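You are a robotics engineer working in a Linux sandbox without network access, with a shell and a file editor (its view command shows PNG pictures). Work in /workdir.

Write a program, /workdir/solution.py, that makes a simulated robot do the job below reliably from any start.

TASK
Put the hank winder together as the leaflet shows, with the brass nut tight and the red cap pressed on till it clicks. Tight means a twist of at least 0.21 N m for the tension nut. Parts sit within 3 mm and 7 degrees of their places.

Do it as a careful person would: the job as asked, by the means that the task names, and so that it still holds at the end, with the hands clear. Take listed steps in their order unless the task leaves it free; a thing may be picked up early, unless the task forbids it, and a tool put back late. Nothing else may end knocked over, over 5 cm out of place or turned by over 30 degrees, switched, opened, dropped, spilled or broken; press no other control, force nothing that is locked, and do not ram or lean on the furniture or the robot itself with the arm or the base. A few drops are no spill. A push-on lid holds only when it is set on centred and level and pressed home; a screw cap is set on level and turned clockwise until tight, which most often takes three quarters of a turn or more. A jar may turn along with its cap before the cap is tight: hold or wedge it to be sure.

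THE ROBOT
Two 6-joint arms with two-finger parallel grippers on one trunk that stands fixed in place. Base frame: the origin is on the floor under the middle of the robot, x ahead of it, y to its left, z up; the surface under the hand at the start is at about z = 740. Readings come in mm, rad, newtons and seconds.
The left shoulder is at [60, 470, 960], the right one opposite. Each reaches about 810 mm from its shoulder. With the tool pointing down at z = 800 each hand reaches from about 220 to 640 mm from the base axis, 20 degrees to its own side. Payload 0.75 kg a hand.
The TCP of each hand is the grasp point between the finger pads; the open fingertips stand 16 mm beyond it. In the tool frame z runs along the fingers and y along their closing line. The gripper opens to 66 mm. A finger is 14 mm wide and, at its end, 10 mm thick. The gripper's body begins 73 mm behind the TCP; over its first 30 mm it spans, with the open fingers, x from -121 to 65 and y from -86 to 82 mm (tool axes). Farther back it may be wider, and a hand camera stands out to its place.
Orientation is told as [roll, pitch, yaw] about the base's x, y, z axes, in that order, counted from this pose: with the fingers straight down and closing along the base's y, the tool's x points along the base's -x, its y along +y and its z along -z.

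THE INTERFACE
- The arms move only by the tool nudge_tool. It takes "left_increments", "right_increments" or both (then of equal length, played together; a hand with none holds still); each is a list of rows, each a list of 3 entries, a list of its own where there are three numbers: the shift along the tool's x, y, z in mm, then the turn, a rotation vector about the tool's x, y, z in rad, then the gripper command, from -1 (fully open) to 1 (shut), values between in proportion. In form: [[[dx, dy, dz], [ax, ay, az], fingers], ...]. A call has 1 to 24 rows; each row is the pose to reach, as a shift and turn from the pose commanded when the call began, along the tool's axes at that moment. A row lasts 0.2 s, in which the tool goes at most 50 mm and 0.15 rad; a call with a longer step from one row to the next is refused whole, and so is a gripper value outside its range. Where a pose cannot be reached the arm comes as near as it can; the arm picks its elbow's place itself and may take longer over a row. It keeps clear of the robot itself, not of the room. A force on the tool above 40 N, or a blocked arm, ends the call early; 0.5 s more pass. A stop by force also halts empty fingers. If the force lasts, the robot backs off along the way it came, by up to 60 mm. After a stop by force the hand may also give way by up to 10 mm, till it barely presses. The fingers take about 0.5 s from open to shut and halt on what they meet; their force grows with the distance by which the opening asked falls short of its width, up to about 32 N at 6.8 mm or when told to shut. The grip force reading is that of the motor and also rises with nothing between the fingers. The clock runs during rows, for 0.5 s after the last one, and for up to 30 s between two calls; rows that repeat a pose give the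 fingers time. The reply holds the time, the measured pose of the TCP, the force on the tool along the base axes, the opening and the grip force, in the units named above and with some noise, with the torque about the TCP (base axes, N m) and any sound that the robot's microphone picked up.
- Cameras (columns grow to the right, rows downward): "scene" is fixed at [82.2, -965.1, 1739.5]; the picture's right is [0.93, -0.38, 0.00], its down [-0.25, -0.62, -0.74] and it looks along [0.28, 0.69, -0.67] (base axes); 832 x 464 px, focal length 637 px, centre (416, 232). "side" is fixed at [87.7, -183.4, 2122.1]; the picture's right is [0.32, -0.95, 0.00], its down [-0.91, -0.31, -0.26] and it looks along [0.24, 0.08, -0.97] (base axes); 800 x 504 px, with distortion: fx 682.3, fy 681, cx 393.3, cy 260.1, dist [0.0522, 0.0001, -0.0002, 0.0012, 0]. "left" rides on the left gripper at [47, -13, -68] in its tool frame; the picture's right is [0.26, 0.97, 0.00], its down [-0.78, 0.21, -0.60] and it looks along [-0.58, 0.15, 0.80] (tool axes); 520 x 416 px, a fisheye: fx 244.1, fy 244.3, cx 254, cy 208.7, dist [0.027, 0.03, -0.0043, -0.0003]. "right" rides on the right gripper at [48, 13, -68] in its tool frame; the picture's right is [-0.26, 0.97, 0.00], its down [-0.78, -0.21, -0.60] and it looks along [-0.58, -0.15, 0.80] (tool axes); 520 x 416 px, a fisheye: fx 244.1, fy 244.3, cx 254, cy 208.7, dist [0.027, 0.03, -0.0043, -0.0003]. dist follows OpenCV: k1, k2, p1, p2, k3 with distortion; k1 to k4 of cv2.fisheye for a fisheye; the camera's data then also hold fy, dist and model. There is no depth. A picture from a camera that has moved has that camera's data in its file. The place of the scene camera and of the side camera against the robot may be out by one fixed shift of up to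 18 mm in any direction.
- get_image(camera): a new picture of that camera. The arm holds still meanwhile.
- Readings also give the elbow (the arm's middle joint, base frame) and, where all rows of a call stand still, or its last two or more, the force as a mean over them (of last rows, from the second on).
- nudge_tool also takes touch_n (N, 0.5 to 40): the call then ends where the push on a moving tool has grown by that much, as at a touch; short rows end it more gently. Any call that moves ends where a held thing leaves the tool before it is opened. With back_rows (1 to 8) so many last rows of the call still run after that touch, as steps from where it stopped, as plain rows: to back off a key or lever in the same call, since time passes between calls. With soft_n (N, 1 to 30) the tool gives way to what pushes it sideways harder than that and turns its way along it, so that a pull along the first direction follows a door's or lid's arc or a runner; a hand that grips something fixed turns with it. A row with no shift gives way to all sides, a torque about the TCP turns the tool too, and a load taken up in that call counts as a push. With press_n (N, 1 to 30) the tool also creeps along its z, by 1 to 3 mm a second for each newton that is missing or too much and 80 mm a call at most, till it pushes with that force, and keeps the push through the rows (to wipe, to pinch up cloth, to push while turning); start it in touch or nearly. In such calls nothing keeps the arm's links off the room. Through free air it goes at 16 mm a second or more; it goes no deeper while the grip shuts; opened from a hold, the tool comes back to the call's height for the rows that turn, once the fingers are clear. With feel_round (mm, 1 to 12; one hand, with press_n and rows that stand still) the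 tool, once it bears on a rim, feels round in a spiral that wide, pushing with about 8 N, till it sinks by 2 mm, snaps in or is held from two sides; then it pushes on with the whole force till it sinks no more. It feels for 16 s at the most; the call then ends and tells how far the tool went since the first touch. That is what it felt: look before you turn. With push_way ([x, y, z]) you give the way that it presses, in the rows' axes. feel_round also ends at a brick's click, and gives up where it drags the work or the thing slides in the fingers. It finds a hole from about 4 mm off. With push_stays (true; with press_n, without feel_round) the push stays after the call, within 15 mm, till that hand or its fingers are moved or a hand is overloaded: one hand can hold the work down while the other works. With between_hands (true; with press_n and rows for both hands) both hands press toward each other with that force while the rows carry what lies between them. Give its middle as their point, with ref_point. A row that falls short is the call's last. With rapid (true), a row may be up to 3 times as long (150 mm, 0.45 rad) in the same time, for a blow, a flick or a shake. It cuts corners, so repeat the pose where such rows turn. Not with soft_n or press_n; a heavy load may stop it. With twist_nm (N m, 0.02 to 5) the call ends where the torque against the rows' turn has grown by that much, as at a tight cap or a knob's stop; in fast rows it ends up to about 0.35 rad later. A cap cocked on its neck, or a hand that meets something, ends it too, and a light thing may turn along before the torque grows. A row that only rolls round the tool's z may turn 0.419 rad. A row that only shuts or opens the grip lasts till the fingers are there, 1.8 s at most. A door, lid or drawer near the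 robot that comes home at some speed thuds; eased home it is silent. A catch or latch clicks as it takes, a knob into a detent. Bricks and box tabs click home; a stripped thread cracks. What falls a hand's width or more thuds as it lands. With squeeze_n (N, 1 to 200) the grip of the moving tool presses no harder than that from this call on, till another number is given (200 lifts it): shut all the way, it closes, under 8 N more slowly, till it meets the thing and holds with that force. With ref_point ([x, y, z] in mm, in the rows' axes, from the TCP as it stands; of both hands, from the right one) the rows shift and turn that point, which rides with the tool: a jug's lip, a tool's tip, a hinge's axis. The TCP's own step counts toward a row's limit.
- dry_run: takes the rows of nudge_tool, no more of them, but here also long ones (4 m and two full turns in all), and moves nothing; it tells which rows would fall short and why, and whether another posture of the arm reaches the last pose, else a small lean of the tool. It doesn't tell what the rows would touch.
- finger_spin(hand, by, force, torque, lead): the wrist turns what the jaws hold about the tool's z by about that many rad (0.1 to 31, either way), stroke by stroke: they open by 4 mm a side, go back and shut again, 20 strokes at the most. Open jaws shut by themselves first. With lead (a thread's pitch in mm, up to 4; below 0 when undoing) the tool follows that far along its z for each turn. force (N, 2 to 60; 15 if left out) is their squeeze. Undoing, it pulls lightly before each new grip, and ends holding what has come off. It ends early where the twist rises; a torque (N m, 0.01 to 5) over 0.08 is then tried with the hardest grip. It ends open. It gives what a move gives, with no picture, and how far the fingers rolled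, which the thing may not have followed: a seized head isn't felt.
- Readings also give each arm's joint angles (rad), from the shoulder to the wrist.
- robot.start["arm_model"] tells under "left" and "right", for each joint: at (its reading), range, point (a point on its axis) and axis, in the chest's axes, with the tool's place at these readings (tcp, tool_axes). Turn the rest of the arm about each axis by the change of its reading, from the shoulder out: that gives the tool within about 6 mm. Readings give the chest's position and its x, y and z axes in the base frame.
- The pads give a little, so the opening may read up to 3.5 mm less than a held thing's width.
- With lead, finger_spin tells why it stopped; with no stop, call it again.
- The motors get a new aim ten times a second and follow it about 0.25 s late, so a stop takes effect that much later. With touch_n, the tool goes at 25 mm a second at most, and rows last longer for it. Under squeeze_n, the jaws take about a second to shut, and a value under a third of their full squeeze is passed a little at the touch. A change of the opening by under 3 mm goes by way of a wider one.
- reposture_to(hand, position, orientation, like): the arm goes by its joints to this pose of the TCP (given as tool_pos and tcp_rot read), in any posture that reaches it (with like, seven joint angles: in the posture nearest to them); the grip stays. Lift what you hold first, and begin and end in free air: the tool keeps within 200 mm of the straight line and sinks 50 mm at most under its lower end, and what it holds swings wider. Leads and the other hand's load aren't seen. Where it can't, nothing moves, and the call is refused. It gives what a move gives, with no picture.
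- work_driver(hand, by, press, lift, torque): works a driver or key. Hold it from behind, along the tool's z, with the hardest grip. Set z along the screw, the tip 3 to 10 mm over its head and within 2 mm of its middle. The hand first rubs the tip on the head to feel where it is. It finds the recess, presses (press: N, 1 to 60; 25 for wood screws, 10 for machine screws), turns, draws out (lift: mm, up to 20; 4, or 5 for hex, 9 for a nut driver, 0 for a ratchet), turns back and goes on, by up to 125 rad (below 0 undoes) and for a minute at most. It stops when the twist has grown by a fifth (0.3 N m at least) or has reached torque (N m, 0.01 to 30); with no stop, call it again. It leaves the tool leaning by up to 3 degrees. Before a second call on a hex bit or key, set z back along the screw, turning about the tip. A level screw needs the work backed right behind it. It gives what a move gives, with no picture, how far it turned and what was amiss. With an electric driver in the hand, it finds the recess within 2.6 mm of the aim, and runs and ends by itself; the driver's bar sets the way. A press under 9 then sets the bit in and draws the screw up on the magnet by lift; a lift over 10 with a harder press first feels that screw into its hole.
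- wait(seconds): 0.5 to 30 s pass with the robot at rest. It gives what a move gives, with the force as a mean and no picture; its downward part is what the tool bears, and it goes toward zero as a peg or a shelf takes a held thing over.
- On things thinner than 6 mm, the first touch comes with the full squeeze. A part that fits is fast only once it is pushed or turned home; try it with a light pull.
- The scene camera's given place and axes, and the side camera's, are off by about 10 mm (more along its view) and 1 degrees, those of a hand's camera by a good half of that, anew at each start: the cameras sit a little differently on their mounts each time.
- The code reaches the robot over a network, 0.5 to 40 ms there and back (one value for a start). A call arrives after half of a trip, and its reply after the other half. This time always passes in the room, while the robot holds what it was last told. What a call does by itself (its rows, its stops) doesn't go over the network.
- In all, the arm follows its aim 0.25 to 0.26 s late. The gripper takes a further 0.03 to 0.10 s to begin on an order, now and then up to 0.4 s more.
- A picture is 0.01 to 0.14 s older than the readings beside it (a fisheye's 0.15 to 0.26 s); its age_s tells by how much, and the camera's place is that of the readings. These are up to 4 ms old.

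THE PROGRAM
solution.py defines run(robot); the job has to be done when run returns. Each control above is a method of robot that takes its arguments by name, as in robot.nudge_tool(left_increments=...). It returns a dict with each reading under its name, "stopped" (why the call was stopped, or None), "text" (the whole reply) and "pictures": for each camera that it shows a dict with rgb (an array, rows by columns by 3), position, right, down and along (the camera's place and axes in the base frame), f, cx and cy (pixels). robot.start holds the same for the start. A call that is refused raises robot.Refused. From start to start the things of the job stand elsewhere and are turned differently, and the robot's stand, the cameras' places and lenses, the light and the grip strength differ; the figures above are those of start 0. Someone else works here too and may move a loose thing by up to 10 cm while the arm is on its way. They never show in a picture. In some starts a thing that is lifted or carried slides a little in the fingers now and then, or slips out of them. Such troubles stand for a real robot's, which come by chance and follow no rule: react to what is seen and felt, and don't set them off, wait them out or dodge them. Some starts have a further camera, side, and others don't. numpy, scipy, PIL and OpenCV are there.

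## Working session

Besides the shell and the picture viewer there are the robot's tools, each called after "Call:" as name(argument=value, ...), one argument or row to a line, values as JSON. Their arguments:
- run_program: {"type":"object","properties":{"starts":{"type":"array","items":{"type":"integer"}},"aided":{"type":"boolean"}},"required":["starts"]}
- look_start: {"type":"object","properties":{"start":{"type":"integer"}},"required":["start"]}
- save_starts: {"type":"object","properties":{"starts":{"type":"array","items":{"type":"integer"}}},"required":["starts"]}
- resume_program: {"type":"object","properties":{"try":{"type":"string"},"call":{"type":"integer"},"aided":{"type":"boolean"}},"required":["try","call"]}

Start 0 reads:
time: 0.0
left_tool_pos: [371.1, 193.8, 1006.1]
left_tcp_rot: [0.009, 0.007, 0.0]
left_ft_force: [-0.3, 0.1, 0.2]
left_torque: [0.01, 0.0, -0.02]
left_width: 65.9
left_gripper_force: 0.0
left_joint angles: [0.726, 0.209, 0.0, 1.48, 0.0, 1.466, 0.726]
left_elbow: [150.9, 390.1, 1240.0]
right_tool_pos: [268.2, -110.9, 1082.1]
right_tcp_rot: [-0.01, 0.005, 0.002]
right_ft_force: [-0.2, -0.4, -0.8]
right_torque: [0.07, -0.02, -0.03]
right_width: 66.0
right_gripper_force: 0.1
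right_joint angles: [1.045, 0.208, 0.0, 1.227, 0.0, 1.719, 1.044]
right_elbow: [120.8, -365.8, 1242.1]
chest position: [0.0, 0.1, 960.0]
chest axes: [[1.0, 0.0, 0.0], [0.0, 1.0, 0.0], [0.0, 0.0, 1.0]]
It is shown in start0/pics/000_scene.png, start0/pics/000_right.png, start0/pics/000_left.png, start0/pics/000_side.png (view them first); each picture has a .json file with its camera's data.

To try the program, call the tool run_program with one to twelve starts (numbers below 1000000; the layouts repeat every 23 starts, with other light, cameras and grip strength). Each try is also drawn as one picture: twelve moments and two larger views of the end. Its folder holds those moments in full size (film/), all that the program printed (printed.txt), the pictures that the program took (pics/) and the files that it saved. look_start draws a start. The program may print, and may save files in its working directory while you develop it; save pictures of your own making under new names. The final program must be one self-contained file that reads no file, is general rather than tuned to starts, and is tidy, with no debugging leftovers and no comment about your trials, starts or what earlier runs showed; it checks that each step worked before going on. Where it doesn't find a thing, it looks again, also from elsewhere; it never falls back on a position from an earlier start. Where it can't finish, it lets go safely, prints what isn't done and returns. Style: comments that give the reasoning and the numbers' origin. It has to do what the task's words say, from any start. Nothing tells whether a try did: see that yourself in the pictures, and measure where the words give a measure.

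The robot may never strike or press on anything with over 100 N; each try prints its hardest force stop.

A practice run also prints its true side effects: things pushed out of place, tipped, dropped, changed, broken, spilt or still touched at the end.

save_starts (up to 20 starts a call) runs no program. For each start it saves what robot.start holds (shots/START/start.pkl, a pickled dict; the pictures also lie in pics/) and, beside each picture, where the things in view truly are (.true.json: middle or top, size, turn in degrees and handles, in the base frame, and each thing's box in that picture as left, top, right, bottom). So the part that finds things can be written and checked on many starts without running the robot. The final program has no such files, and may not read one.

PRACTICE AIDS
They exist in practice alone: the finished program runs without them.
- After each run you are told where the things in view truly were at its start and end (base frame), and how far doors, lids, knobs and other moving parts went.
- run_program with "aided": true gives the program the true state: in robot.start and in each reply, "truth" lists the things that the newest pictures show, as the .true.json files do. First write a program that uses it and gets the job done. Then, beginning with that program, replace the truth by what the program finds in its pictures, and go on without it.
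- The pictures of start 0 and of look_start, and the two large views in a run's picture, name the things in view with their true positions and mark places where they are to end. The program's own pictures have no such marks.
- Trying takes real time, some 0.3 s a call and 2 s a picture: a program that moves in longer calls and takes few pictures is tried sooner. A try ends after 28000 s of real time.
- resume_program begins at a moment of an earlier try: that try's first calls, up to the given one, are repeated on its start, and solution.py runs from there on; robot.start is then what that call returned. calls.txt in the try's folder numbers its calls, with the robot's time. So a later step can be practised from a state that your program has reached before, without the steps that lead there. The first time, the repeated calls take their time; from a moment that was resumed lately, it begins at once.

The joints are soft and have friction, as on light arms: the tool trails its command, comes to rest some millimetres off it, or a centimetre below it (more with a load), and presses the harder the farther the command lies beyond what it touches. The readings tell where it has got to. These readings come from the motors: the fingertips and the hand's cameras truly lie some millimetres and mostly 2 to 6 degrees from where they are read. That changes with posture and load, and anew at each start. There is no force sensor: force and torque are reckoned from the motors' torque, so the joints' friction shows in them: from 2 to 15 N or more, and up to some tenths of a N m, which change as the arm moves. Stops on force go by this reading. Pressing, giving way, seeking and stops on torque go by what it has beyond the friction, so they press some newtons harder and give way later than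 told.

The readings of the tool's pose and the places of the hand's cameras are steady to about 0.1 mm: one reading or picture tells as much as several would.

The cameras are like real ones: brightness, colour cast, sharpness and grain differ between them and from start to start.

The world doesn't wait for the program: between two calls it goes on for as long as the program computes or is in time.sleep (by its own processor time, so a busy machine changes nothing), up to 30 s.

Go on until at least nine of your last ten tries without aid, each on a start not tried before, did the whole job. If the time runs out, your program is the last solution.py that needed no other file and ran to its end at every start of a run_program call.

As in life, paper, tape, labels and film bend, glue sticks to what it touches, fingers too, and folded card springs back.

```bash
cd /workdir; ls -laR . | head -100; nproc; python3 -c "import cv2, numpy, scipy; print(cv2.__version__, numpy.__version__, scipy.__version__)"
```

```text
.:
total 16
drwxr-xr-x  4 agent agent 4096 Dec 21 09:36 .
drwxr-xr-x 22 root  root  4096 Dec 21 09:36 ..
drwxr-xr-x  2 agent agent 4096 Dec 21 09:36 pics
drwxr-xr-x  3 agent agent 4096 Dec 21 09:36 start0

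./pics:
total 8
drwxr-xr-x 2 agent agent 4096 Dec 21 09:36 .
drwxr-xr-x 4 agent agent 4096 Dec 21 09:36 ..

./start0:
total 12
drwxr-xr-x 3 agent agent 4096 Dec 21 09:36 .
drwxr-xr-x 4 agent agent 4096 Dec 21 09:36 ..
drwxr-xr-x 2 agent agent 4096 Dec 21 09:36 pics

./start0/pics:
total 1528
drwxr-xr-x 2 agent agent   4096 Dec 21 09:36 .
drwxr-xr-x 3 agent agent   4096 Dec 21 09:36 ..
-rw-r--r-- 1 agent agent    270 Jan  1  1970 000_left.json
-rw-r--r-- 1 agent agent 277147 Jan  1  1970 000_left.png
-rw-r--r-- 1 agent agent    271 Jan  1  1970 000_right.json
-rw-r--r-- 1 agent agent 272536 Jan  1  1970 000_right.png
-rw-r--r-- 1 agent agent    195 Jan  1  1970 000_scene.json
-rw-r--r-- 1 agent agent 483406 Jan  1  1970 000_scene.png
-rw-r--r-- 1 agent agent    274 Jan  1  1970 000_side.json
-rw-r--r-- 1 agent agent 496305 Jan  1  1970 000_side.png
2
4.12.0 2.3.5 1.16.1
```

View /workdir/start0/pics/000_scene.png

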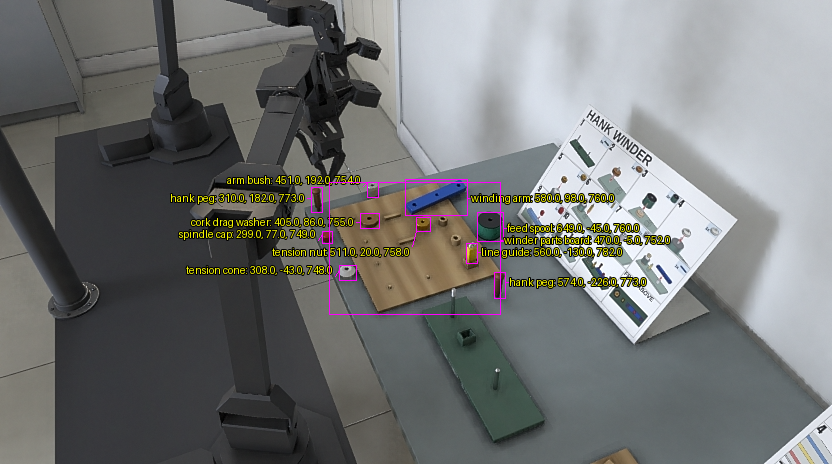

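View /workdir/start0/pics/000_side.png

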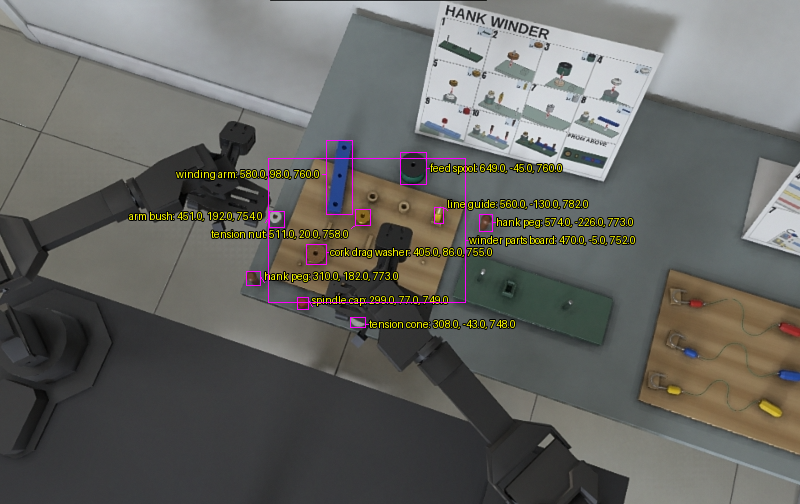

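View /workdir/start0/pics/000_left.png

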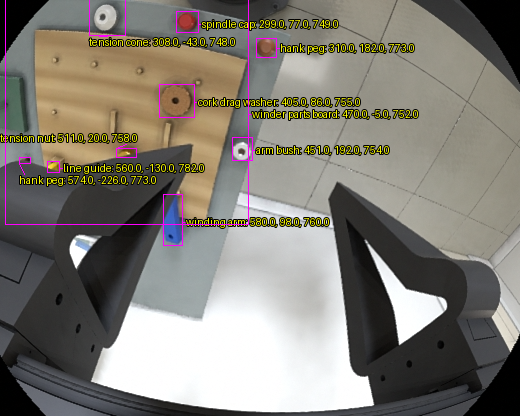

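View /workdir/start0/pics/000_right.png

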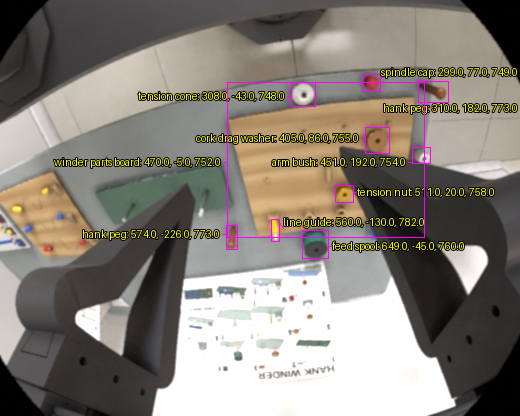

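Call:
save_starts(
  starts=[0,1,2,3,4,5,6,7,8,9,10,11,12,13,14,15,16,17,18,19],
)

```text
shots/0: start.pkl, pics/000_scene.true.json, pics/000_right.true.json, pics/000_left.true.json, pics/000_side.true.json
shots/1: start.pkl, pics/000_scene.true.json, pics/000_right.true.json, pics/000_left.true.json, pics/000_side.true.json
shots/2: start.pkl, pics/000_scene.true.json, pics/000_right.true.json, pics/000_left.true.json, pics/000_side.true.json
shots/3: start.pkl, pics/000_scene.true.json, pics/000_right.true.json, pics/000_left.true.json, pics/000_side.true.json
shots/4: start.pkl, pics/000_scene.true.json, pics/000_right.true.json, pics/000_left.true.json, pics/000_side.true.json
shots/5: start.pkl, pics/000_scene.true.json, pics/000_right.true.json, pics/000_left.true.json, pics/000_side.true.json
shots/6: start.pkl, pics/000_scene.true.json, pics/000_right.true.json, pics/000_left.true.json, pics/000_side.true.json
shots/7: start.pkl, pics/000_scene.true.json, pics/000_right.true.json, pics/000_left.true.json, pics/000_side.true.json
shots/8: start.pkl, pics/000_scene.true.json, pics/000_right.true.json, pics/000_left.true.json, pics/000_side.true.json
shots/9: start.pkl, pics/000_scene.true.json, pics/000_right.true.json, pics/000_left.true.json, pics/000_side.true.json
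shots/10: start.pkl, pics/000_scene.true.json, pics/000_right.true.json, pics/000_left.true.json, pics/000_side.true.json
shots/11: start.pkl, pics/000_scene.true.json, pics/000_right.true.json, pics/000_left.true.json, pics/000_side.true.json
shots/12: start.pkl, pics/000_scene.true.json, pics/000_right.true.json, pics/000_left.true.json, pics/000_side.true.json
shots/13: start.pkl, pics/000_scene.true.json, pics/000_right.true.json, pics/000_left.true.json, pics/000_side.true.json
shots/14: start.pkl, pics/000_scene.true.json, pics/000_right.true.json, pics/000_left.true.json, pics/000_side.true.json
shots/15: start.pkl, pics/000_scene.true.json, pics/000_right.true.json, pics/000_left.true.json, pics/000_side.true.json
shots/16: start.pkl, pics/000_scene.true.json, pics/000_right.true.json, pics/000_left.true.json, pics/000_side.true.json
shots/17: start.pkl, pics/000_scene.true.json, pics/000_right.true.json, pics/000_left.true.json, pics/000_side.true.json
shots/18: start.pkl, pics/000_scene.true.json, pics/000_right.true.json, pics/000_left.true.json, pics/000_side.true.json
shots/19: start.pkl, pics/000_scene.true.json, pics/000_right.true.json, pics/000_left.true.json, pics/000_side.true.json
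```

```bash
cd /workdir; cat start0/pics/*.json; ls -R shots | head -40; free -g; pip list 2>/dev/null
```

```text
{"position": [324.1, 180.0, 1074.5], "right": [-0.2542, 0.9671, 0.0104], "down": [0.7808, 0.1989, 0.5923], "along": [0.5707, 0.1587, -0.8057], "f": 244.1, "cx": 254.0, "cy": 208.7, "fy": 244.3, "dist": [0.027, 0.03, -0.0043, -0.0003], "model": "fisheye", "age_s": 0.186}{"position": [220.8, -97.7, 1150.3], "right": [0.2564, 0.9665, -0.0114], "down": [0.779, -0.1997, 0.5944], "along": [0.5722, -0.1612, -0.8041], "f": 244.1, "cx": 254.0, "cy": 208.7, "fy": 244.3, "dist": [0.027, 0.03, -0.0043, -0.0003], "model": "fisheye", "age_s": 0.238}{"position": [82.2, -965.1, 1739.5], "right": [0.9263, -0.3767, 0.0], "down": [-0.2521, -0.6199, -0.743], "along": [0.2799, 0.6883, -0.6692], "f": 637.4, "cx": 416.0, "cy": 232.0, "age_s": 0.115}{"position": [87.7, -183.4, 2122.1], "right": [0.3236, -0.9462, 0.0], "down": [-0.9142, -0.3126, -0.2579], "along": [0.2441, 0.0835, -0.9662], "f": 682.3, "cx": 393.3, "cy": 260.1, "fy": 681.0, "dist": [0.0522, 0.0001, -0.0002, 0.0012, 0], "model": "radial", "age_s": 0.129}shots:
0
1
10
11
12
13
14
15
16
17
18
19
2
3
4
5
6
7
8
9

shots/0:
pics
start.pkl

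shots/0/pics:
000_left.json
000_left.png
000_left.true.json
000_right.json
000_right.png
000_right.true.json
000_scene.json
000_scene.png
000_scene.true.json
000_side.json
000_side.png
000_side.true.json

               total        used        free      shared  buff/cache   available
Mem:               3           0           3           0           0           3
Swap:              0           0           0
```

```bash
cd /workdir; cat shots/0/pics/000_scene.true.json; echo; cat shots/0/pics/000_side.true.json; echo; python3 -c "
import pickle
d=pickle.load(open('shots/0/start.pkl','rb'))
for k,v in d.items():
    if k=='pictures':
        for c,p in v.items(): print(c,{kk:(vv if kk!='rgb' else vv.shape) for kk,vv in p.items()})
    else: print(k,v)
"; python3 -c "
import importlib
for m in ['matplotlib','skimage','sklearn','torch','numba','mujoco','PIL']:
    try: importlib.import_module(m); print(m,'ok')
    except Exception as e: print(m,'no')
"; which gcc g++ cc
```

```text
{"time_s": 0.0, "things": [{"name": "cork drag washer", "centre": [405.0, 86.0, 755.0], "size": [42.0, 42.0, 12.0], "yaw": 110.0, "tilt": 0, "foot_top_z": [749.0, 761.0], "box": [360, 213, 379, 228]}, {"name": "feed spool", "centre": [649.0, -45.0, 760.0], "size": [56.0, 56.0, 40.0], "yaw": -63.0, "tilt": 0, "foot_top_z": [740.0, 780.0], "box": [477, 212, 503, 241]}, {"name": "tension cone", "centre": [308.0, -43.0, 748.0], "size": [36.0, 36.0, 16.0], "yaw": 107.0, "tilt": 0, "foot_top_z": [740.0, 756.0], "box": [339, 265, 356, 280]}, {"name": "line guide", "centre": [560.0, -130.0, 782.0], "size": [12.0, 18.0, 66.0], "yaw": -90.0, "tilt": 0, "foot_top_z": [749.0, 815.0], "box": [466, 243, 477, 263]}, {"name": "arm bush", "centre": [451.0, 192.0, 754.0], "size": [26.0, 26.0, 28.0], "yaw": -41.0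, "tilt": 0, "foot_top_z": [740.0, 768.0], "box": [367, 182, 378, 197]}, {"name": "winding arm", "centre": [580.0, 98.0, 760.0], "size": [160.0, 28.0, 16.0], "yaw": 11.0, "tilt": 15, "foot_top_z": [749.0, 772.0], "box": [405, 179, 467, 215]}, {"name": "hank peg", "centre": [310.0, 182.0, 773.0], "size": [21.0, 21.0, 67.0], "yaw": -110.0, "tilt": 0, "foot_top_z": [740.0, 807.0], "box": [311, 187, 322, 212]}, {"name": "hank peg", "centre": [574.0, -226.0, 773.0], "size": [21.0, 21.0, 67.0], "yaw": 65.0, "tilt": 0, "foot_top_z": [740.0, 807.0], "box": [494, 272, 505, 298]}, {"name": "tension nut", "centre": [511.0, 20.0, 758.0], "size": [32.0, 32.0, 19.0], "yaw": 85.0, "tilt": 0, "foot_top_z": [749.0, 768.0], "box": [416, 217, 430, 231]}, {"name": "spindle cap", "centre": [299.0, 77.0, 749.0], "size": [22.0, 22.0, 19.0], "yaw": -137.0, "tilt": 0, "foot_top_z": [740.0, 759.0], "box": [322, 231, 332, 243]}, {"name": "winder parts board", "centre": [470.0, -5.0, 752.0], "size": [340.0, 280.0, 25.0], "yaw": -90.0, "tilt": 0, "foot_top_z": [740.0, 765.0], "box": [329, 182, 500, 314]}]}
{"time_s": 0.0, "things": [{"name": "cork drag washer", "centre": [405.0, 86.0, 755.0], "size": [42.0, 42.0, 12.0], "yaw": 110.0, "tilt": 0, "foot_top_z": [749.0, 761.0], "box": [306, 244, 326, 264]}, {"name": "feed spool", "centre": [649.0, -45.0, 760.0], "size": [56.0, 56.0, 40.0], "yaw": -63.0, "tilt": 0, "foot_top_z": [740.0, 780.0], "box": [400, 152, 426, 184]}, {"name": "tension cone", "centre": [308.0, -43.0, 748.0], "size": [36.0, 36.0, 16.0], "yaw": 107.0, "tilt": 0, "foot_top_z": [740.0, 756.0], "box": [350, 317, 365, 327]}, {"name": "line guide", "centre": [560.0, -130.0, 782.0], "size": [12.0, 18.0, 66.0], "yaw": -90.0, "tilt": 0, "foot_top_z": [749.0, 815.0], "box": [434, 207, 443, 223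]}, {"name": "arm bush", "centre": [451.0, 192.0, 754.0], "size": [26.0, 26.0, 28.0], "yaw": -41.0, "tilt": 0, "foot_top_z": [740.0, 768.0], "box": [269, 211, 284, 227]}, {"name": "winding arm", "centre": [580.0, 98.0, 760.0], "size": [160.0, 28.0, 16.0], "yaw": 11.0, "tilt": 15, "foot_top_z": [749.0, 772.0], "box": [326, 140, 352, 214]}, {"name": "hank peg", "centre": [310.0, 182.0, 773.0], "size": [21.0, 21.0, 67.0], "yaw": -110.0, "tilt": 0, "foot_top_z": [740.0, 807.0], "box": [246, 271, 260, 285]}, {"name": "hank peg", "centre": [574.0, -226.0, 773.0], "size": [21.0, 21.0, 67.0], "yaw": 65.0, "tilt": 0, "foot_top_z": [740.0, 807.0], "box": [479, 214, 492, 231]}, {"name": "tension nut", "centre": [511.0, 20.0, 758.0], "size": [32.0, 32.0, 19.0], "yaw": 85.0, "tilt": 0, "foot_top_z": [749.0, 768.0], "box": [355, 209, 370, 225]}, {"name": "spindle cap", "centre": [299.0, 77.0, 749.0], "size": [22.0, 22.0, 19.0], "yaw": -137.0, "tilt": 0, "foot_top_z": [740.0, 759.0], "box": [297, 297, 308, 309]}, {"name": "winder parts board", "centre": [470.0, -5.0, 752.0], "size": [340.0, 280.0, 25.0], "yaw": -90.0, "tilt": 0, "foot_top_z": [740.0, 765.0], "box": [268, 158, 465, 302]}]}
stopped None
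text time: 0.0
left_tool_pos: [371.1, 193.8, 1006.1]
left_tcp_rot: [0.009, 0.007, 0.0]
left_ft_force: [-0.3, 0.1, 0.2]
left_torque: [0.01, 0.0, -0.02]
left_width: 65.9
left_gripper_force: 0.0
left_joint angles: [0.726, 0.209, 0.0, 1.48, 0.0, 1.466, 0.726]
left_elbow: [150.9, 390.1, 1240.0]
right_tool_pos: [268.2, -110.9, 1082.1]
right_tcp_rot: [-0.01, 0.005, 0.002]
right_ft_force: [-0.2, -0.4, -0.8]
right_torque: [0.07, -0.02, -0.03]
right_width: 66.0
right_gripper_force: 0.1
right_joint angles: [1.045, 0.208, 0.0, 1.227, 0.0, 1.719, 1.044]
right_elbow: [120.8, -365.8, 1242.1]
chest position: [0.0, 0.1, 960.0]
chest axes: [[1.0, 0.0, 0.0], [0.0, 1.0, 0.0], [0.0, 0.0, 1.0]]
time 0.0
left_tool_pos [371.1, 193.8, 1006.1]
left_tcp_rot [0.009, 0.007, 0.0]
left_ft_force [-0.3, 0.1, 0.2]
left_torque [0.01, 0.0, -0.02]
left_width 65.9
left_gripper_force 0.0
left_joint angles [0.726, 0.209, 0.0, 1.48, 0.0, 1.466, 0.726]
left_elbow [150.9, 390.1, 1240.0]
right_tool_pos [268.2, -110.9, 1082.1]
right_tcp_rot [-0.01, 0.005, 0.002]
right_ft_force [-0.2, -0.4, -0.8]
right_torque [0.07, -0.02, -0.03]
right_width 66.0
right_gripper_force 0.1
right_joint angles [1.045, 0.208, 0.0, 1.227, 0.0, 1.719, 1.044]
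right_elbow [120.8, -365.8, 1242.1]
chest position [0.0, 0.1, 960.0]
chest axes [[1.0, 0.0, 0.0], [0.0, 1.0, 0.0], [0.0, 0.0, 1.0]]
scene {'position': array([  82.2, -965.1, 1739.5]), 'right': array([ 0.9263, -0.3767,  0.    ]), 'down': array([-0.2521, -0.6199, -0.743 ]), 'along': array([ 0.2799,  0.6883, -0.6692]), 'f': 637.4, 'cx': 416.0, 'cy': 232.0, 'age_s': 0.115, 'rgb': (464, 832, 3)}
right {'position': array([ 220.8,  -97.7, 1150.3]), 'right': array([ 0.2564,  0.9665, -0.0114]), 'down': array([ 0.779 , -0.1997,  0.5944]), 'along': array([ 0.5722, -0.1612, -0.8041]), 'f': 244.1, 'cx': 254.0, 'cy': 208.7, 'fy': 244.3, 'dist': array([ 0.027 ,  0.03  , -0.0043, -0.0003]), 'model': 'fisheye', 'age_s': 0.238, 'rgb': (416, 520, 3)}
left {'position': array([ 324.1,  180. , 1074.5]), 'right': array([-0.2542,  0.9671,  0.0104]), 'down': array([0.7808, 0.1989, 0.5923]), 'along': array([ 0.5707,  0.1587, -0.8057]), 'f': 244.1, 'cx': 254.0, 'cy': 208.7, 'fy': 244.3, 'dist': array([ 0.027 ,  0.03  , -0.0043, -0.0003]), 'model': 'fisheye', 'age_s': 0.186, 'rgb': (416, 520, 3)}
side {'position': array([  87.7, -183.4, 2122.1]), 'right': array([ 0.3236, -0.9462,  0.    ]), 'down': array([-0.9142, -0.3126, -0.2579]), 'along': array([ 0.2441,  0.0835, -0.9662]), 'f': 682.3, 'cx': 393.3, 'cy': 260.1, 'fy': 681.0, 'dist': array([ 0.0522,  0.0001, -0.0002,  0.0012,  0.    ]), 'model': 'radial', 'age_s': 0.129, 'rgb': (504, 800, 3)}
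arm_model {'left': {'at': [0.72658, 0.20892, 0.0, 1.47952, -0.0007, 1.46538, 0.72518], 'range': [[-3.05433, 3.05433], [-1.81514, 1.22173], [0.0, 0.0], [0.03491, 3.10669], [-3.05433, 3.05433], [-1.8326, 2.19911], [-3.05433, 3.05433]], 'point': [[60.0, 470.0, -48.0], [60.0, 470.0, 0.0], [60.0, 470.0, 0.0], [150.0, 390.0, 281.1], [298.5, 258.0, 257.7], [372.7, 192.1, 245.9], [371.8, 193.0, 141.2]], 'axis': [[0.0, 0.0, -1.0], [0.6643, 0.7475, 0.0], [0.0, 0.0, 0.0], [0.6643, 0.7475, 0.0], [-0.7423, 0.6597, 0.1174], [0.6644, 0.7474, 0.0008], [0.0086, -0.0087, 0.9999]], 'slides': [False, False, False, False, False, False, False], 'tcp': [371.1, 193.8, 46.2], 'tool_axes': [[-1.0, 0.0006, 0.0079], [0.0006, 1.0, 0.0087], [-0.0078, 0.0087, -0.9999]]}, 'right': {'at': [1.04545, 0.20839, 0.0, 1.22627, 0.00017, 1.71915, 1.04371], 'range': [[-3.05433, 3.05433], [-1.81514, 1.22173], [0.0, 0.0], [0.03491, 3.10669], [-3.05433, 3.05433], [-1.8326, 2.19911], [-3.05433, 3.05433]], 'point': [[60.0, -470.0, -48.1], [60.0, -470.0, 0.0], [60.0, -470.0, 0.0], [120.3, -365.9, 281.2], [219.7, -194.5, 308.3], [269.4, -108.7, 321.9], [268.7, -109.8, 217.2]], 'axis': [[0.0, 0.0, 1.0], [-0.8652, 0.5015, 0.0], [0.0, 0.0, 0.0], [-0.8652, 0.5015, 0.0], [0.4968, 0.8572, 0.1358], [-0.8652, 0.5014, 0.0001], [-0.0062, -0.0105, -0.9999]], 'slides': [False, False, False, False, False, False, False], 'tcp': [268.2, -110.8, 122.2], 'tool_axes': [[-1.0, -0.001, 0.0054], [-0.001, 0.9999, -0.0105], [-0.0054, -0.0105, -0.9999]]}}
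matplotlib no
skimage no
sklearn no
torch no
numba no
mujoco ok
PIL okwhich: no gcc in (/usr/local/sbin:/usr/local/bin:/usr/sbin:/usr/bin:/sbin:/bin)
which: no g++ in (/usr/local/sbin:/usr/local/bin:/usr/sbin:/usr/bin:/sbin:/bin)
which: no cc in (/usr/local/sbin:/usr/local/bin:/usr/sbin:/usr/bin:/sbin:/bin)
```

Call:
save_starts(
  starts=[20,21,22,23,24,25,26,27,28,29,30,31,32,33,34,35,36,37,38,39],
)

```text
shots/20: start.pkl, pics/000_scene.true.json, pics/000_right.true.json, pics/000_left.true.json, pics/000_side.true.json
shots/21: start.pkl, pics/000_scene.true.json, pics/000_right.true.json, pics/000_left.true.json, pics/000_side.true.json
shots/22: start.pkl, pics/000_scene.true.json, pics/000_right.true.json, pics/000_left.true.json, pics/000_side.true.json
shots/23: start.pkl, pics/000_scene.true.json, pics/000_right.true.json, pics/000_left.true.json, pics/000_side.true.json
shots/24: start.pkl, pics/000_scene.true.json, pics/000_right.true.json, pics/000_left.true.json, pics/000_side.true.json
shots/25: start.pkl, pics/000_scene.true.json, pics/000_right.true.json, pics/000_left.true.json, pics/000_side.true.json
shots/26: start.pkl, pics/000_scene.true.json, pics/000_right.true.json, pics/000_left.true.json, pics/000_side.true.json
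shots/27: start.pkl, pics/000_scene.true.json, pics/000_right.true.json, pics/000_left.true.json, pics/000_side.true.json
shots/28: start.pkl, pics/000_scene.true.json, pics/000_right.true.json, pics/000_left.true.json, pics/000_side.true.json
shots/29: start.pkl, pics/000_scene.true.json, pics/000_right.true.json, pics/000_left.true.json, pics/000_side.true.json
shots/30: start.pkl, pics/000_scene.true.json, pics/000_right.true.json, pics/000_left.true.json, pics/000_side.true.json
shots/31: start.pkl, pics/000_scene.true.json, pics/000_right.true.json, pics/000_left.true.json, pics/000_side.true.json
shots/32: start.pkl, pics/000_scene.true.json, pics/000_right.true.json, pics/000_left.true.json, pics/000_side.true.json
shots/33: start.pkl, pics/000_scene.true.json, pics/000_right.true.json, pics/000_left.true.json, pics/000_side.true.json
shots/34: start.pkl, pics/000_scene.true.json, pics/000_right.true.json, pics/000_left.true.json, pics/000_side.true.json
shots/35: start.pkl, pics/000_scene.true.json, pics/000_right.true.json, pics/000_left.true.json, pics/000_side.true.json
shots/36: start.pkl, pics/000_scene.true.json, pics/000_right.true.json, pics/000_left.true.json, pics/000_side.true.json
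shots/37: start.pkl, pics/000_scene.true.json, pics/000_right.true.json, pics/000_left.true.json, pics/000_side.true.json
shots/38: start.pkl, pics/000_scene.true.json, pics/000_right.true.json, pics/000_left.true.json, pics/000_side.true.json
shots/39: start.pkl, pics/000_scene.true.json, pics/000_right.true.json, pics/000_left.true.json, pics/000_side.true.json
```

```bash
cd /workdir; mkdir -p v; python3 -c "
import cv2, numpy as np
ims=[]
for s in range(12):
    im=cv2.imread(f'shots/{s}/pics/000_scene.png'); print(s, im.shape)
    ims.append(cv2.resize(im,(624,348),interpolation=cv2.INTER_AREA))
cv2.imwrite('v/m.png', np.vstack([np.hstack(ims[i*3:i*3+3]) for i in range(4)]))
ims=[]
for s in range(12):
    im=cv2.imread(f'shots/{s}/pics/000_side.png'); print(s, im.shape)
    ims.append(cv2.resize(im,(600,378),interpolation=cv2.INTER_AREA))
cv2.imwrite('v/m2.png', np.vstack([np.hstack(ims[i*3:i*3+3]) for i in range(4)]))
im=cv2.imread('shots/0/pics/000_side.png')
cv2.imwrite('v/l.png', cv2.resize(im[0:190,410:670],None,fx=5,fy=5,interpolation=cv2.INTER_CUBIC))
"
```

```text
0 (464, 832, 3)
1 (464, 832, 3)
2 (464, 832, 3)
3 (464, 832, 3)
4 (464, 832, 3)
5 (464, 832, 3)
6 (464, 832, 3)
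7 (464, 832, 3)
8 (464, 832, 3)
9 (464, 832, 3)
10 (464, 832, 3)
11 (464, 832, 3)
0 (504, 800, 3)
1 (504, 800, 3)
2 (504, 800, 3)
3 (504, 800, 3)
4 (504, 800, 3)
5 (504, 800, 3)
6 (504, 800, 3)
7 (504, 800, 3)
8 (504, 800, 3)
9 (504, 800, 3)
10 (504, 800, 3)
11 (504, 800, 3)
```

View /workdir/v/m.png

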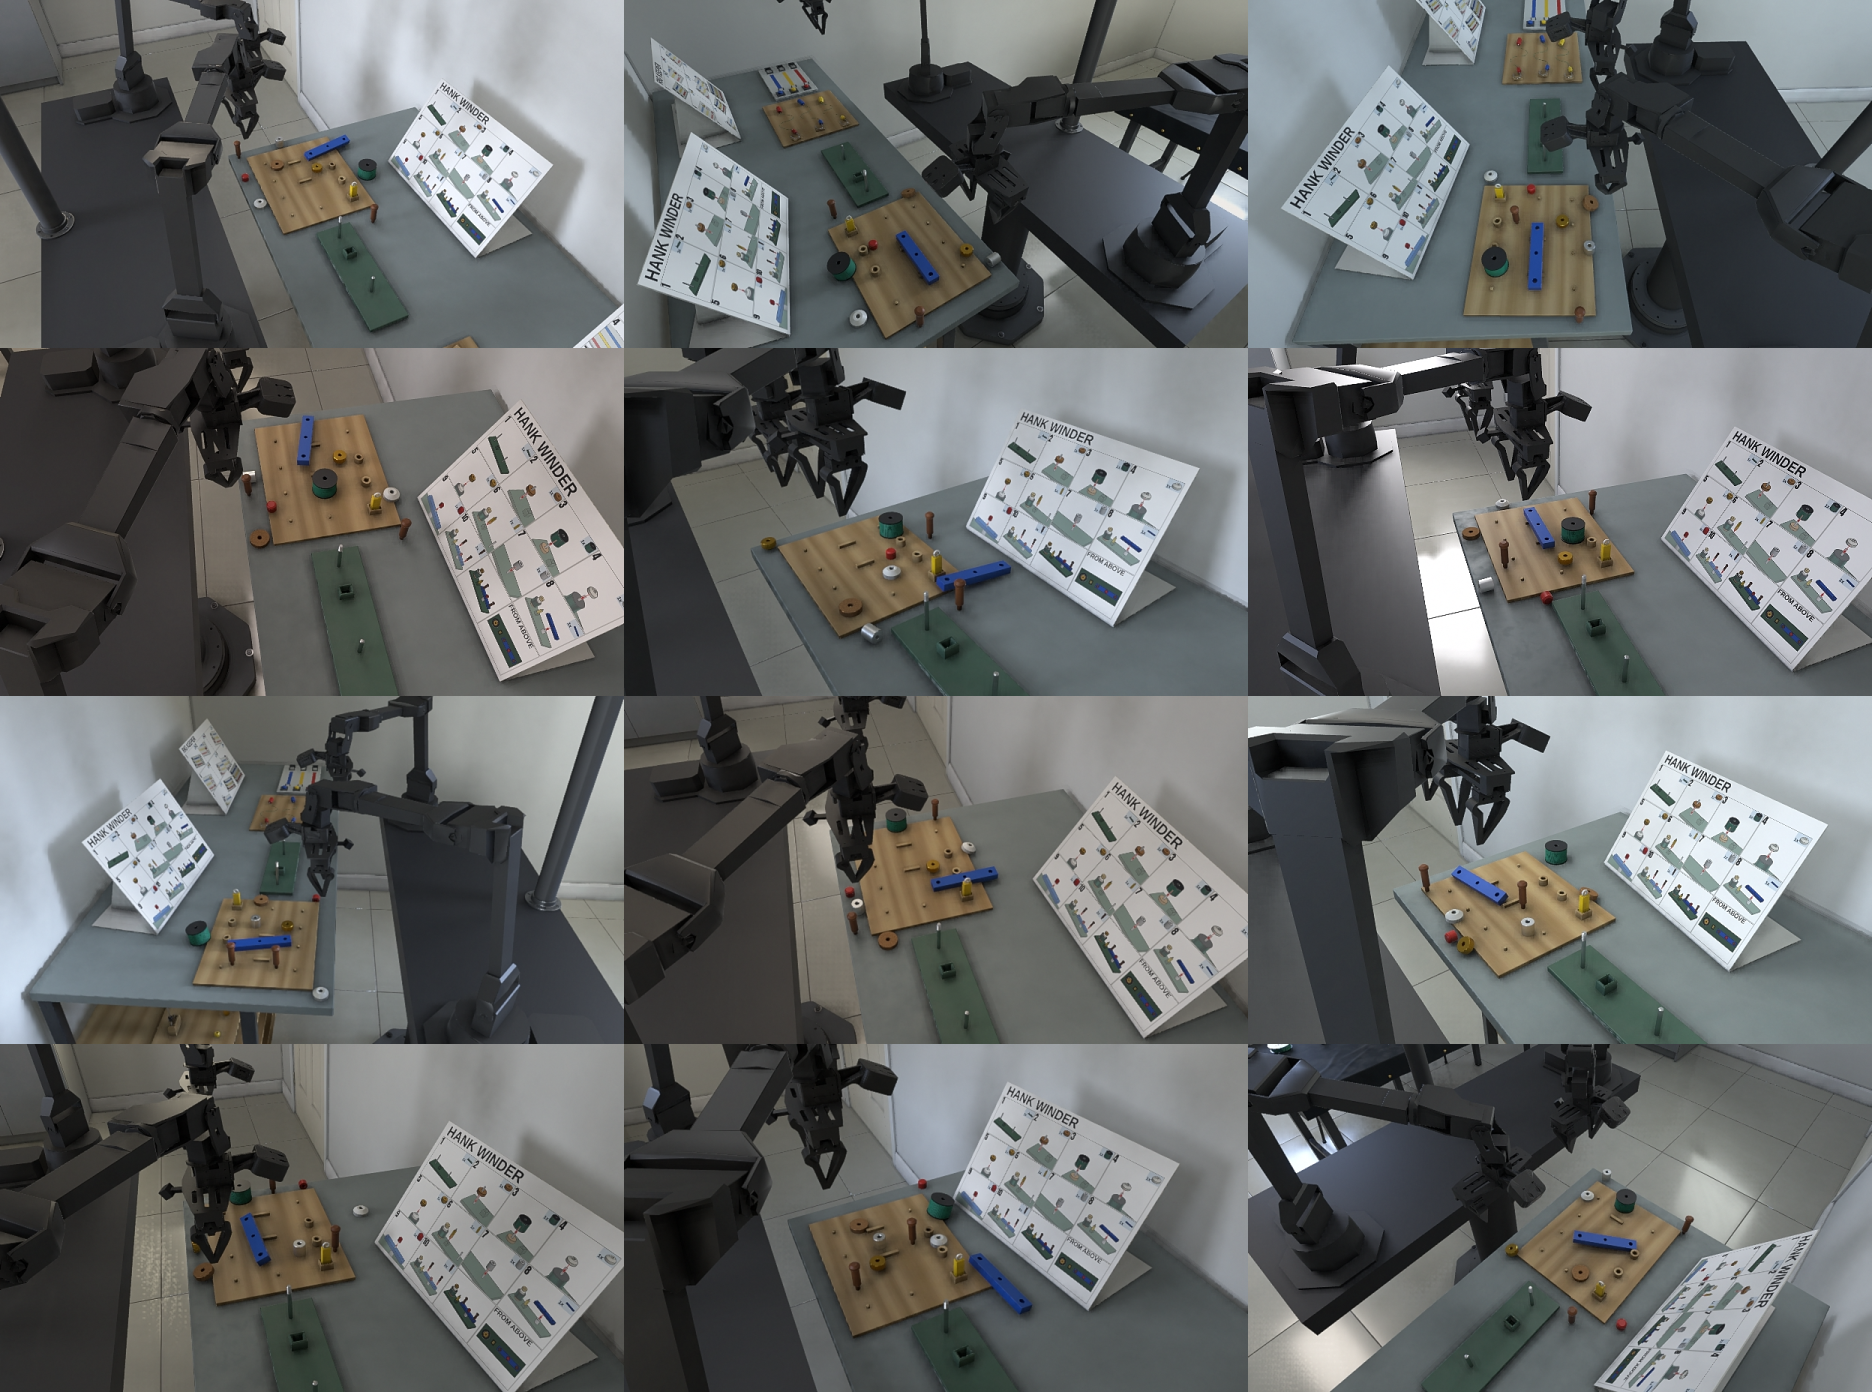

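View /workdir/v/m2.png

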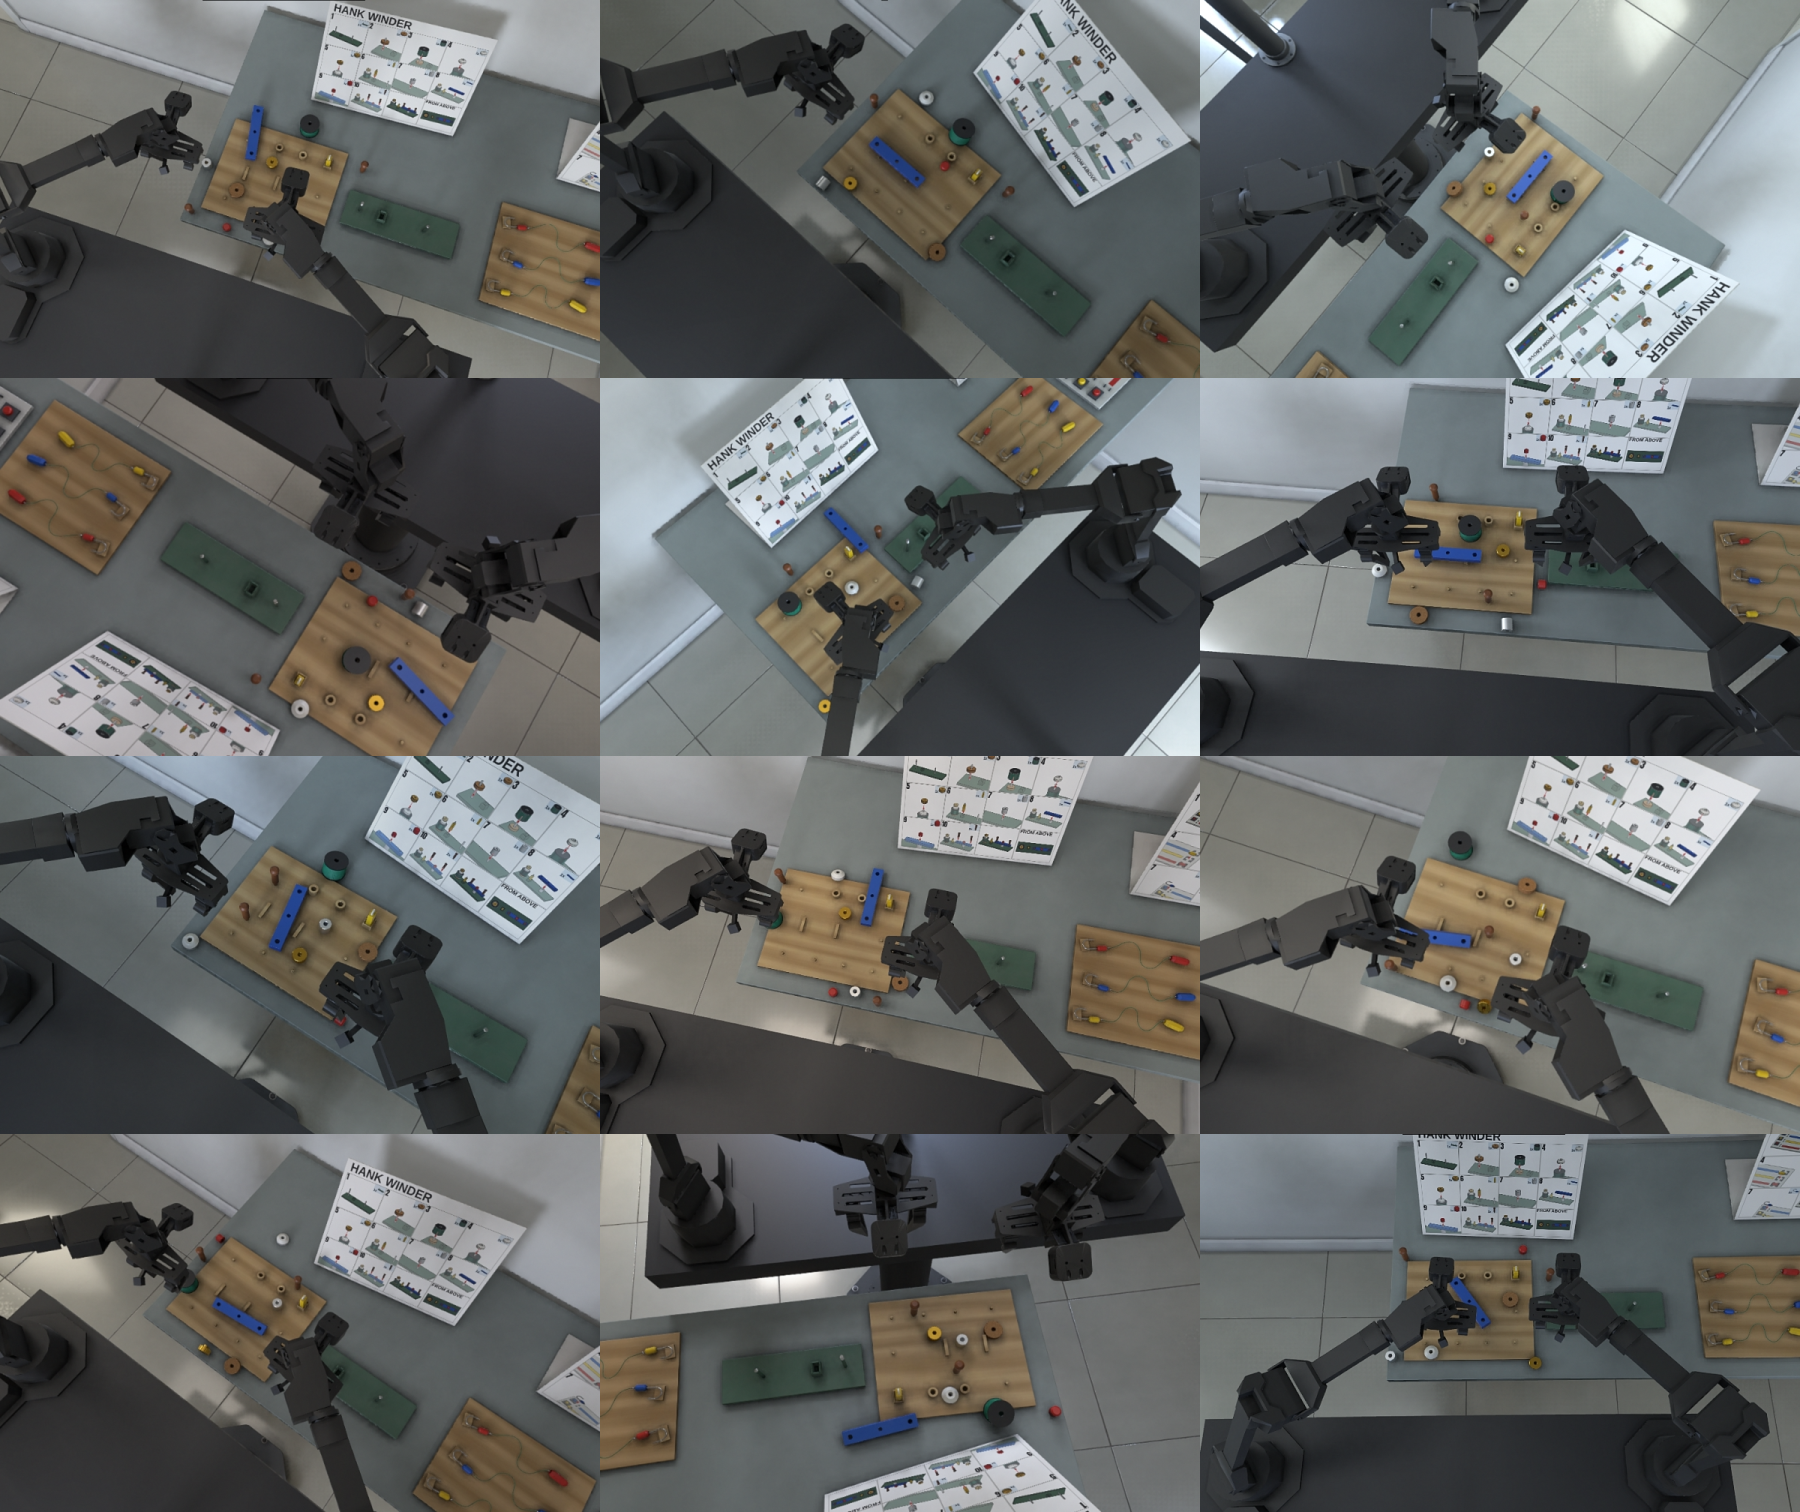

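View /workdir/v/l.png

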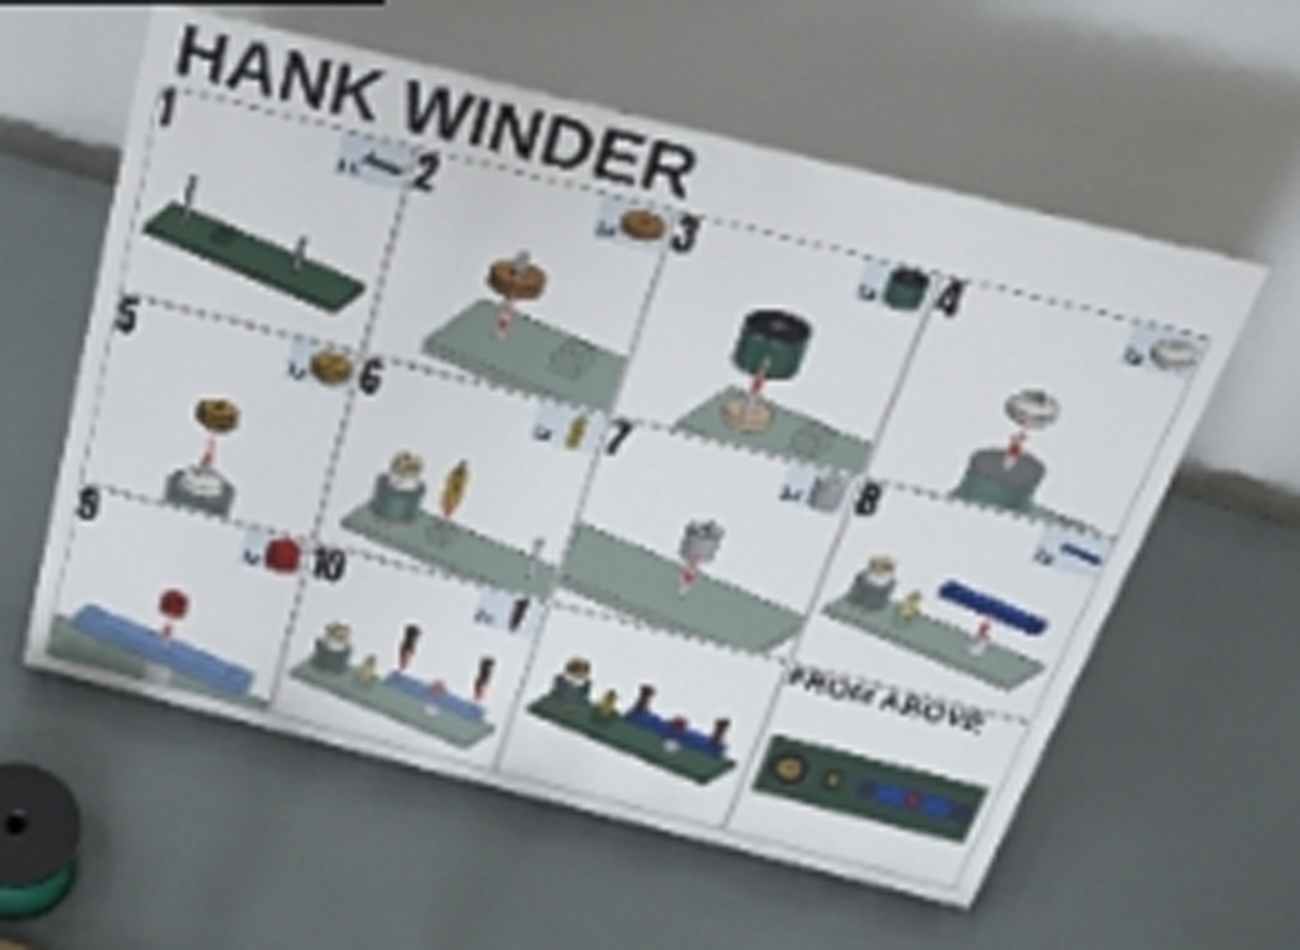

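```bash
cd /workdir; cat > tab.py <<'E'
import json,glob,pickle
def truth(s):
    th=[]
    for f in sorted(glob.glob(f'shots/{s}/pics/*.true.json')):
        for t in json.load(open(f))['things']:
            if not any(u['name']==t['name'] and u['centre']==t['centre'] for u in th): th.append(t)
    return th
if __name__=='__main__':
    names=sorted({t['name'] for s in range(40) for t in truth(s)})
    for n in names:
        print(n)
        for s in list(range(23))+[23,24,25]:
            for t in truth(s):
                if t['name']==n: print('  ',s,t['centre'],t['size'],t['yaw'],t['tilt'],t['foot_top_z'],{k:v for k,v in t.items() if k not in('name','centre','size','yaw','tilt','foot_top_z','box')} or '')
E
python3 tab.py
```

```text
arm bush
   0 [451.0, 192.0, 754.0] [26.0, 26.0, 28.0] -41.0 0 [740.0, 768.0] 
   1 [302.0, 236.0, 753.0] [26.0, 26.0, 28.0] -85.0 90 [737.0, 768.0] 
   2 [358.0, 130.0, 763.0] [26.0, 26.0, 28.0] -2.0 0 [749.0, 777.0] 
   3 [306.0, 162.0, 753.0] [26.0, 26.0, 28.0] 88.0 90 [740.0, 766.0] 
   4 [377.0, -105.0, 753.0] [26.0, 26.0, 28.0] 17.0 90 [737.0, 768.0] 
   5 [299.0, -119.0, 753.0] [26.0, 26.0, 28.0] -84.0 90 [737.0, 768.0] 
   6 [546.0, 45.0, 763.0] [26.0, 26.0, 28.0] -45.0 0 [749.0, 777.0] 
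   7 [314.0, 4.0, 754.0] [26.0, 26.0, 28.0] -10.0 0 [740.0, 768.0] 
   8 [437.0, -108.0, 763.0] [26.0, 26.0, 28.0] 148.0 0 [749.0, 777.0] 
   9 [517.0, 125.0, 763.0] [26.0, 26.0, 28.0] -161.0 0 [749.0, 777.0] 
   10 [388.0, 65.0, 763.0] [26.0, 26.0, 28.0] 154.0 0 [749.0, 777.0] 
   11 [339.0, 197.0, 754.0] [26.0, 26.0, 28.0] -6.0 0 [740.0, 768.0] 
   12 [585.0, 79.0, 763.0] [26.0, 26.0, 28.0] -153.0 0 [749.0, 777.0] 
   13 [297.0, 188.0, 753.0] [26.0, 26.0, 28.0] 90.0 90 [737.0, 768.0] 
   14 [303.0, 241.0, 754.0] [26.0, 26.0, 28.0] -131.0 0 [740.0, 768.0] 
   15 [341.0, -53.0, 763.0] [26.0, 26.0, 28.0] 6.0 0 [749.0, 777.0] 
   16 [399.0, 69.0, 763.0] [26.0, 26.0, 28.0] -55.0 0 [749.0, 777.0] 
   17 [636.0, 252.0, 754.0] [26.0, 26.0, 28.0] 146.0 0 [740.0, 768.0] 
   18 [502.0, 29.0, 763.0] [26.0, 26.0, 28.0] 80.0 0 [749.0, 777.0] 
   19 [289.0, 3.0, 763.0] [26.0, 26.0, 28.0] 130.0 0 [749.0, 777.0] 
   20 [426.0, 186.0, 763.0] [26.0, 26.0, 28.0] -94.0 0 [749.0, 777.0] 
   21 [396.0, 68.0, 763.0] [26.0, 26.0, 28.0] -173.0 0 [749.0, 777.0] 
   22 [307.0, 185.0, 753.0] [26.0, 26.0, 28.0] 80.0 90 [737.0, 769.0] 
   23 [451.0, 192.0, 754.0] [26.0, 26.0, 28.0] -41.0 0 [740.0, 768.0] 
   24 [302.0, 236.0, 753.0] [26.0, 26.0, 28.0] -85.0 90 [737.0, 768.0] 
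   25 [358.0, 130.0, 763.0] [26.0, 26.0, 28.0] -2.0 0 [749.0, 777.0] 
blue beaded hook
   1 [463.0, -575.0, 756.0] [67.0, 33.0, 14.0] -96.0 0 [749.0, 763.0] 
blue rig braidTraceback (most recent call last):
  File "/workdir/tab.py", line 14, in <module>
    if t['name']==n: print('  ',s,t['centre'],t['size'],t['yaw'],t['tilt'],t['foot_top_z'],{k:v for k,v in t.items() if k not in('name','centre','size','yaw','tilt','foot_top_z','box')} or '')
                                              ~^^^^^^^^
KeyError: 'size'
```

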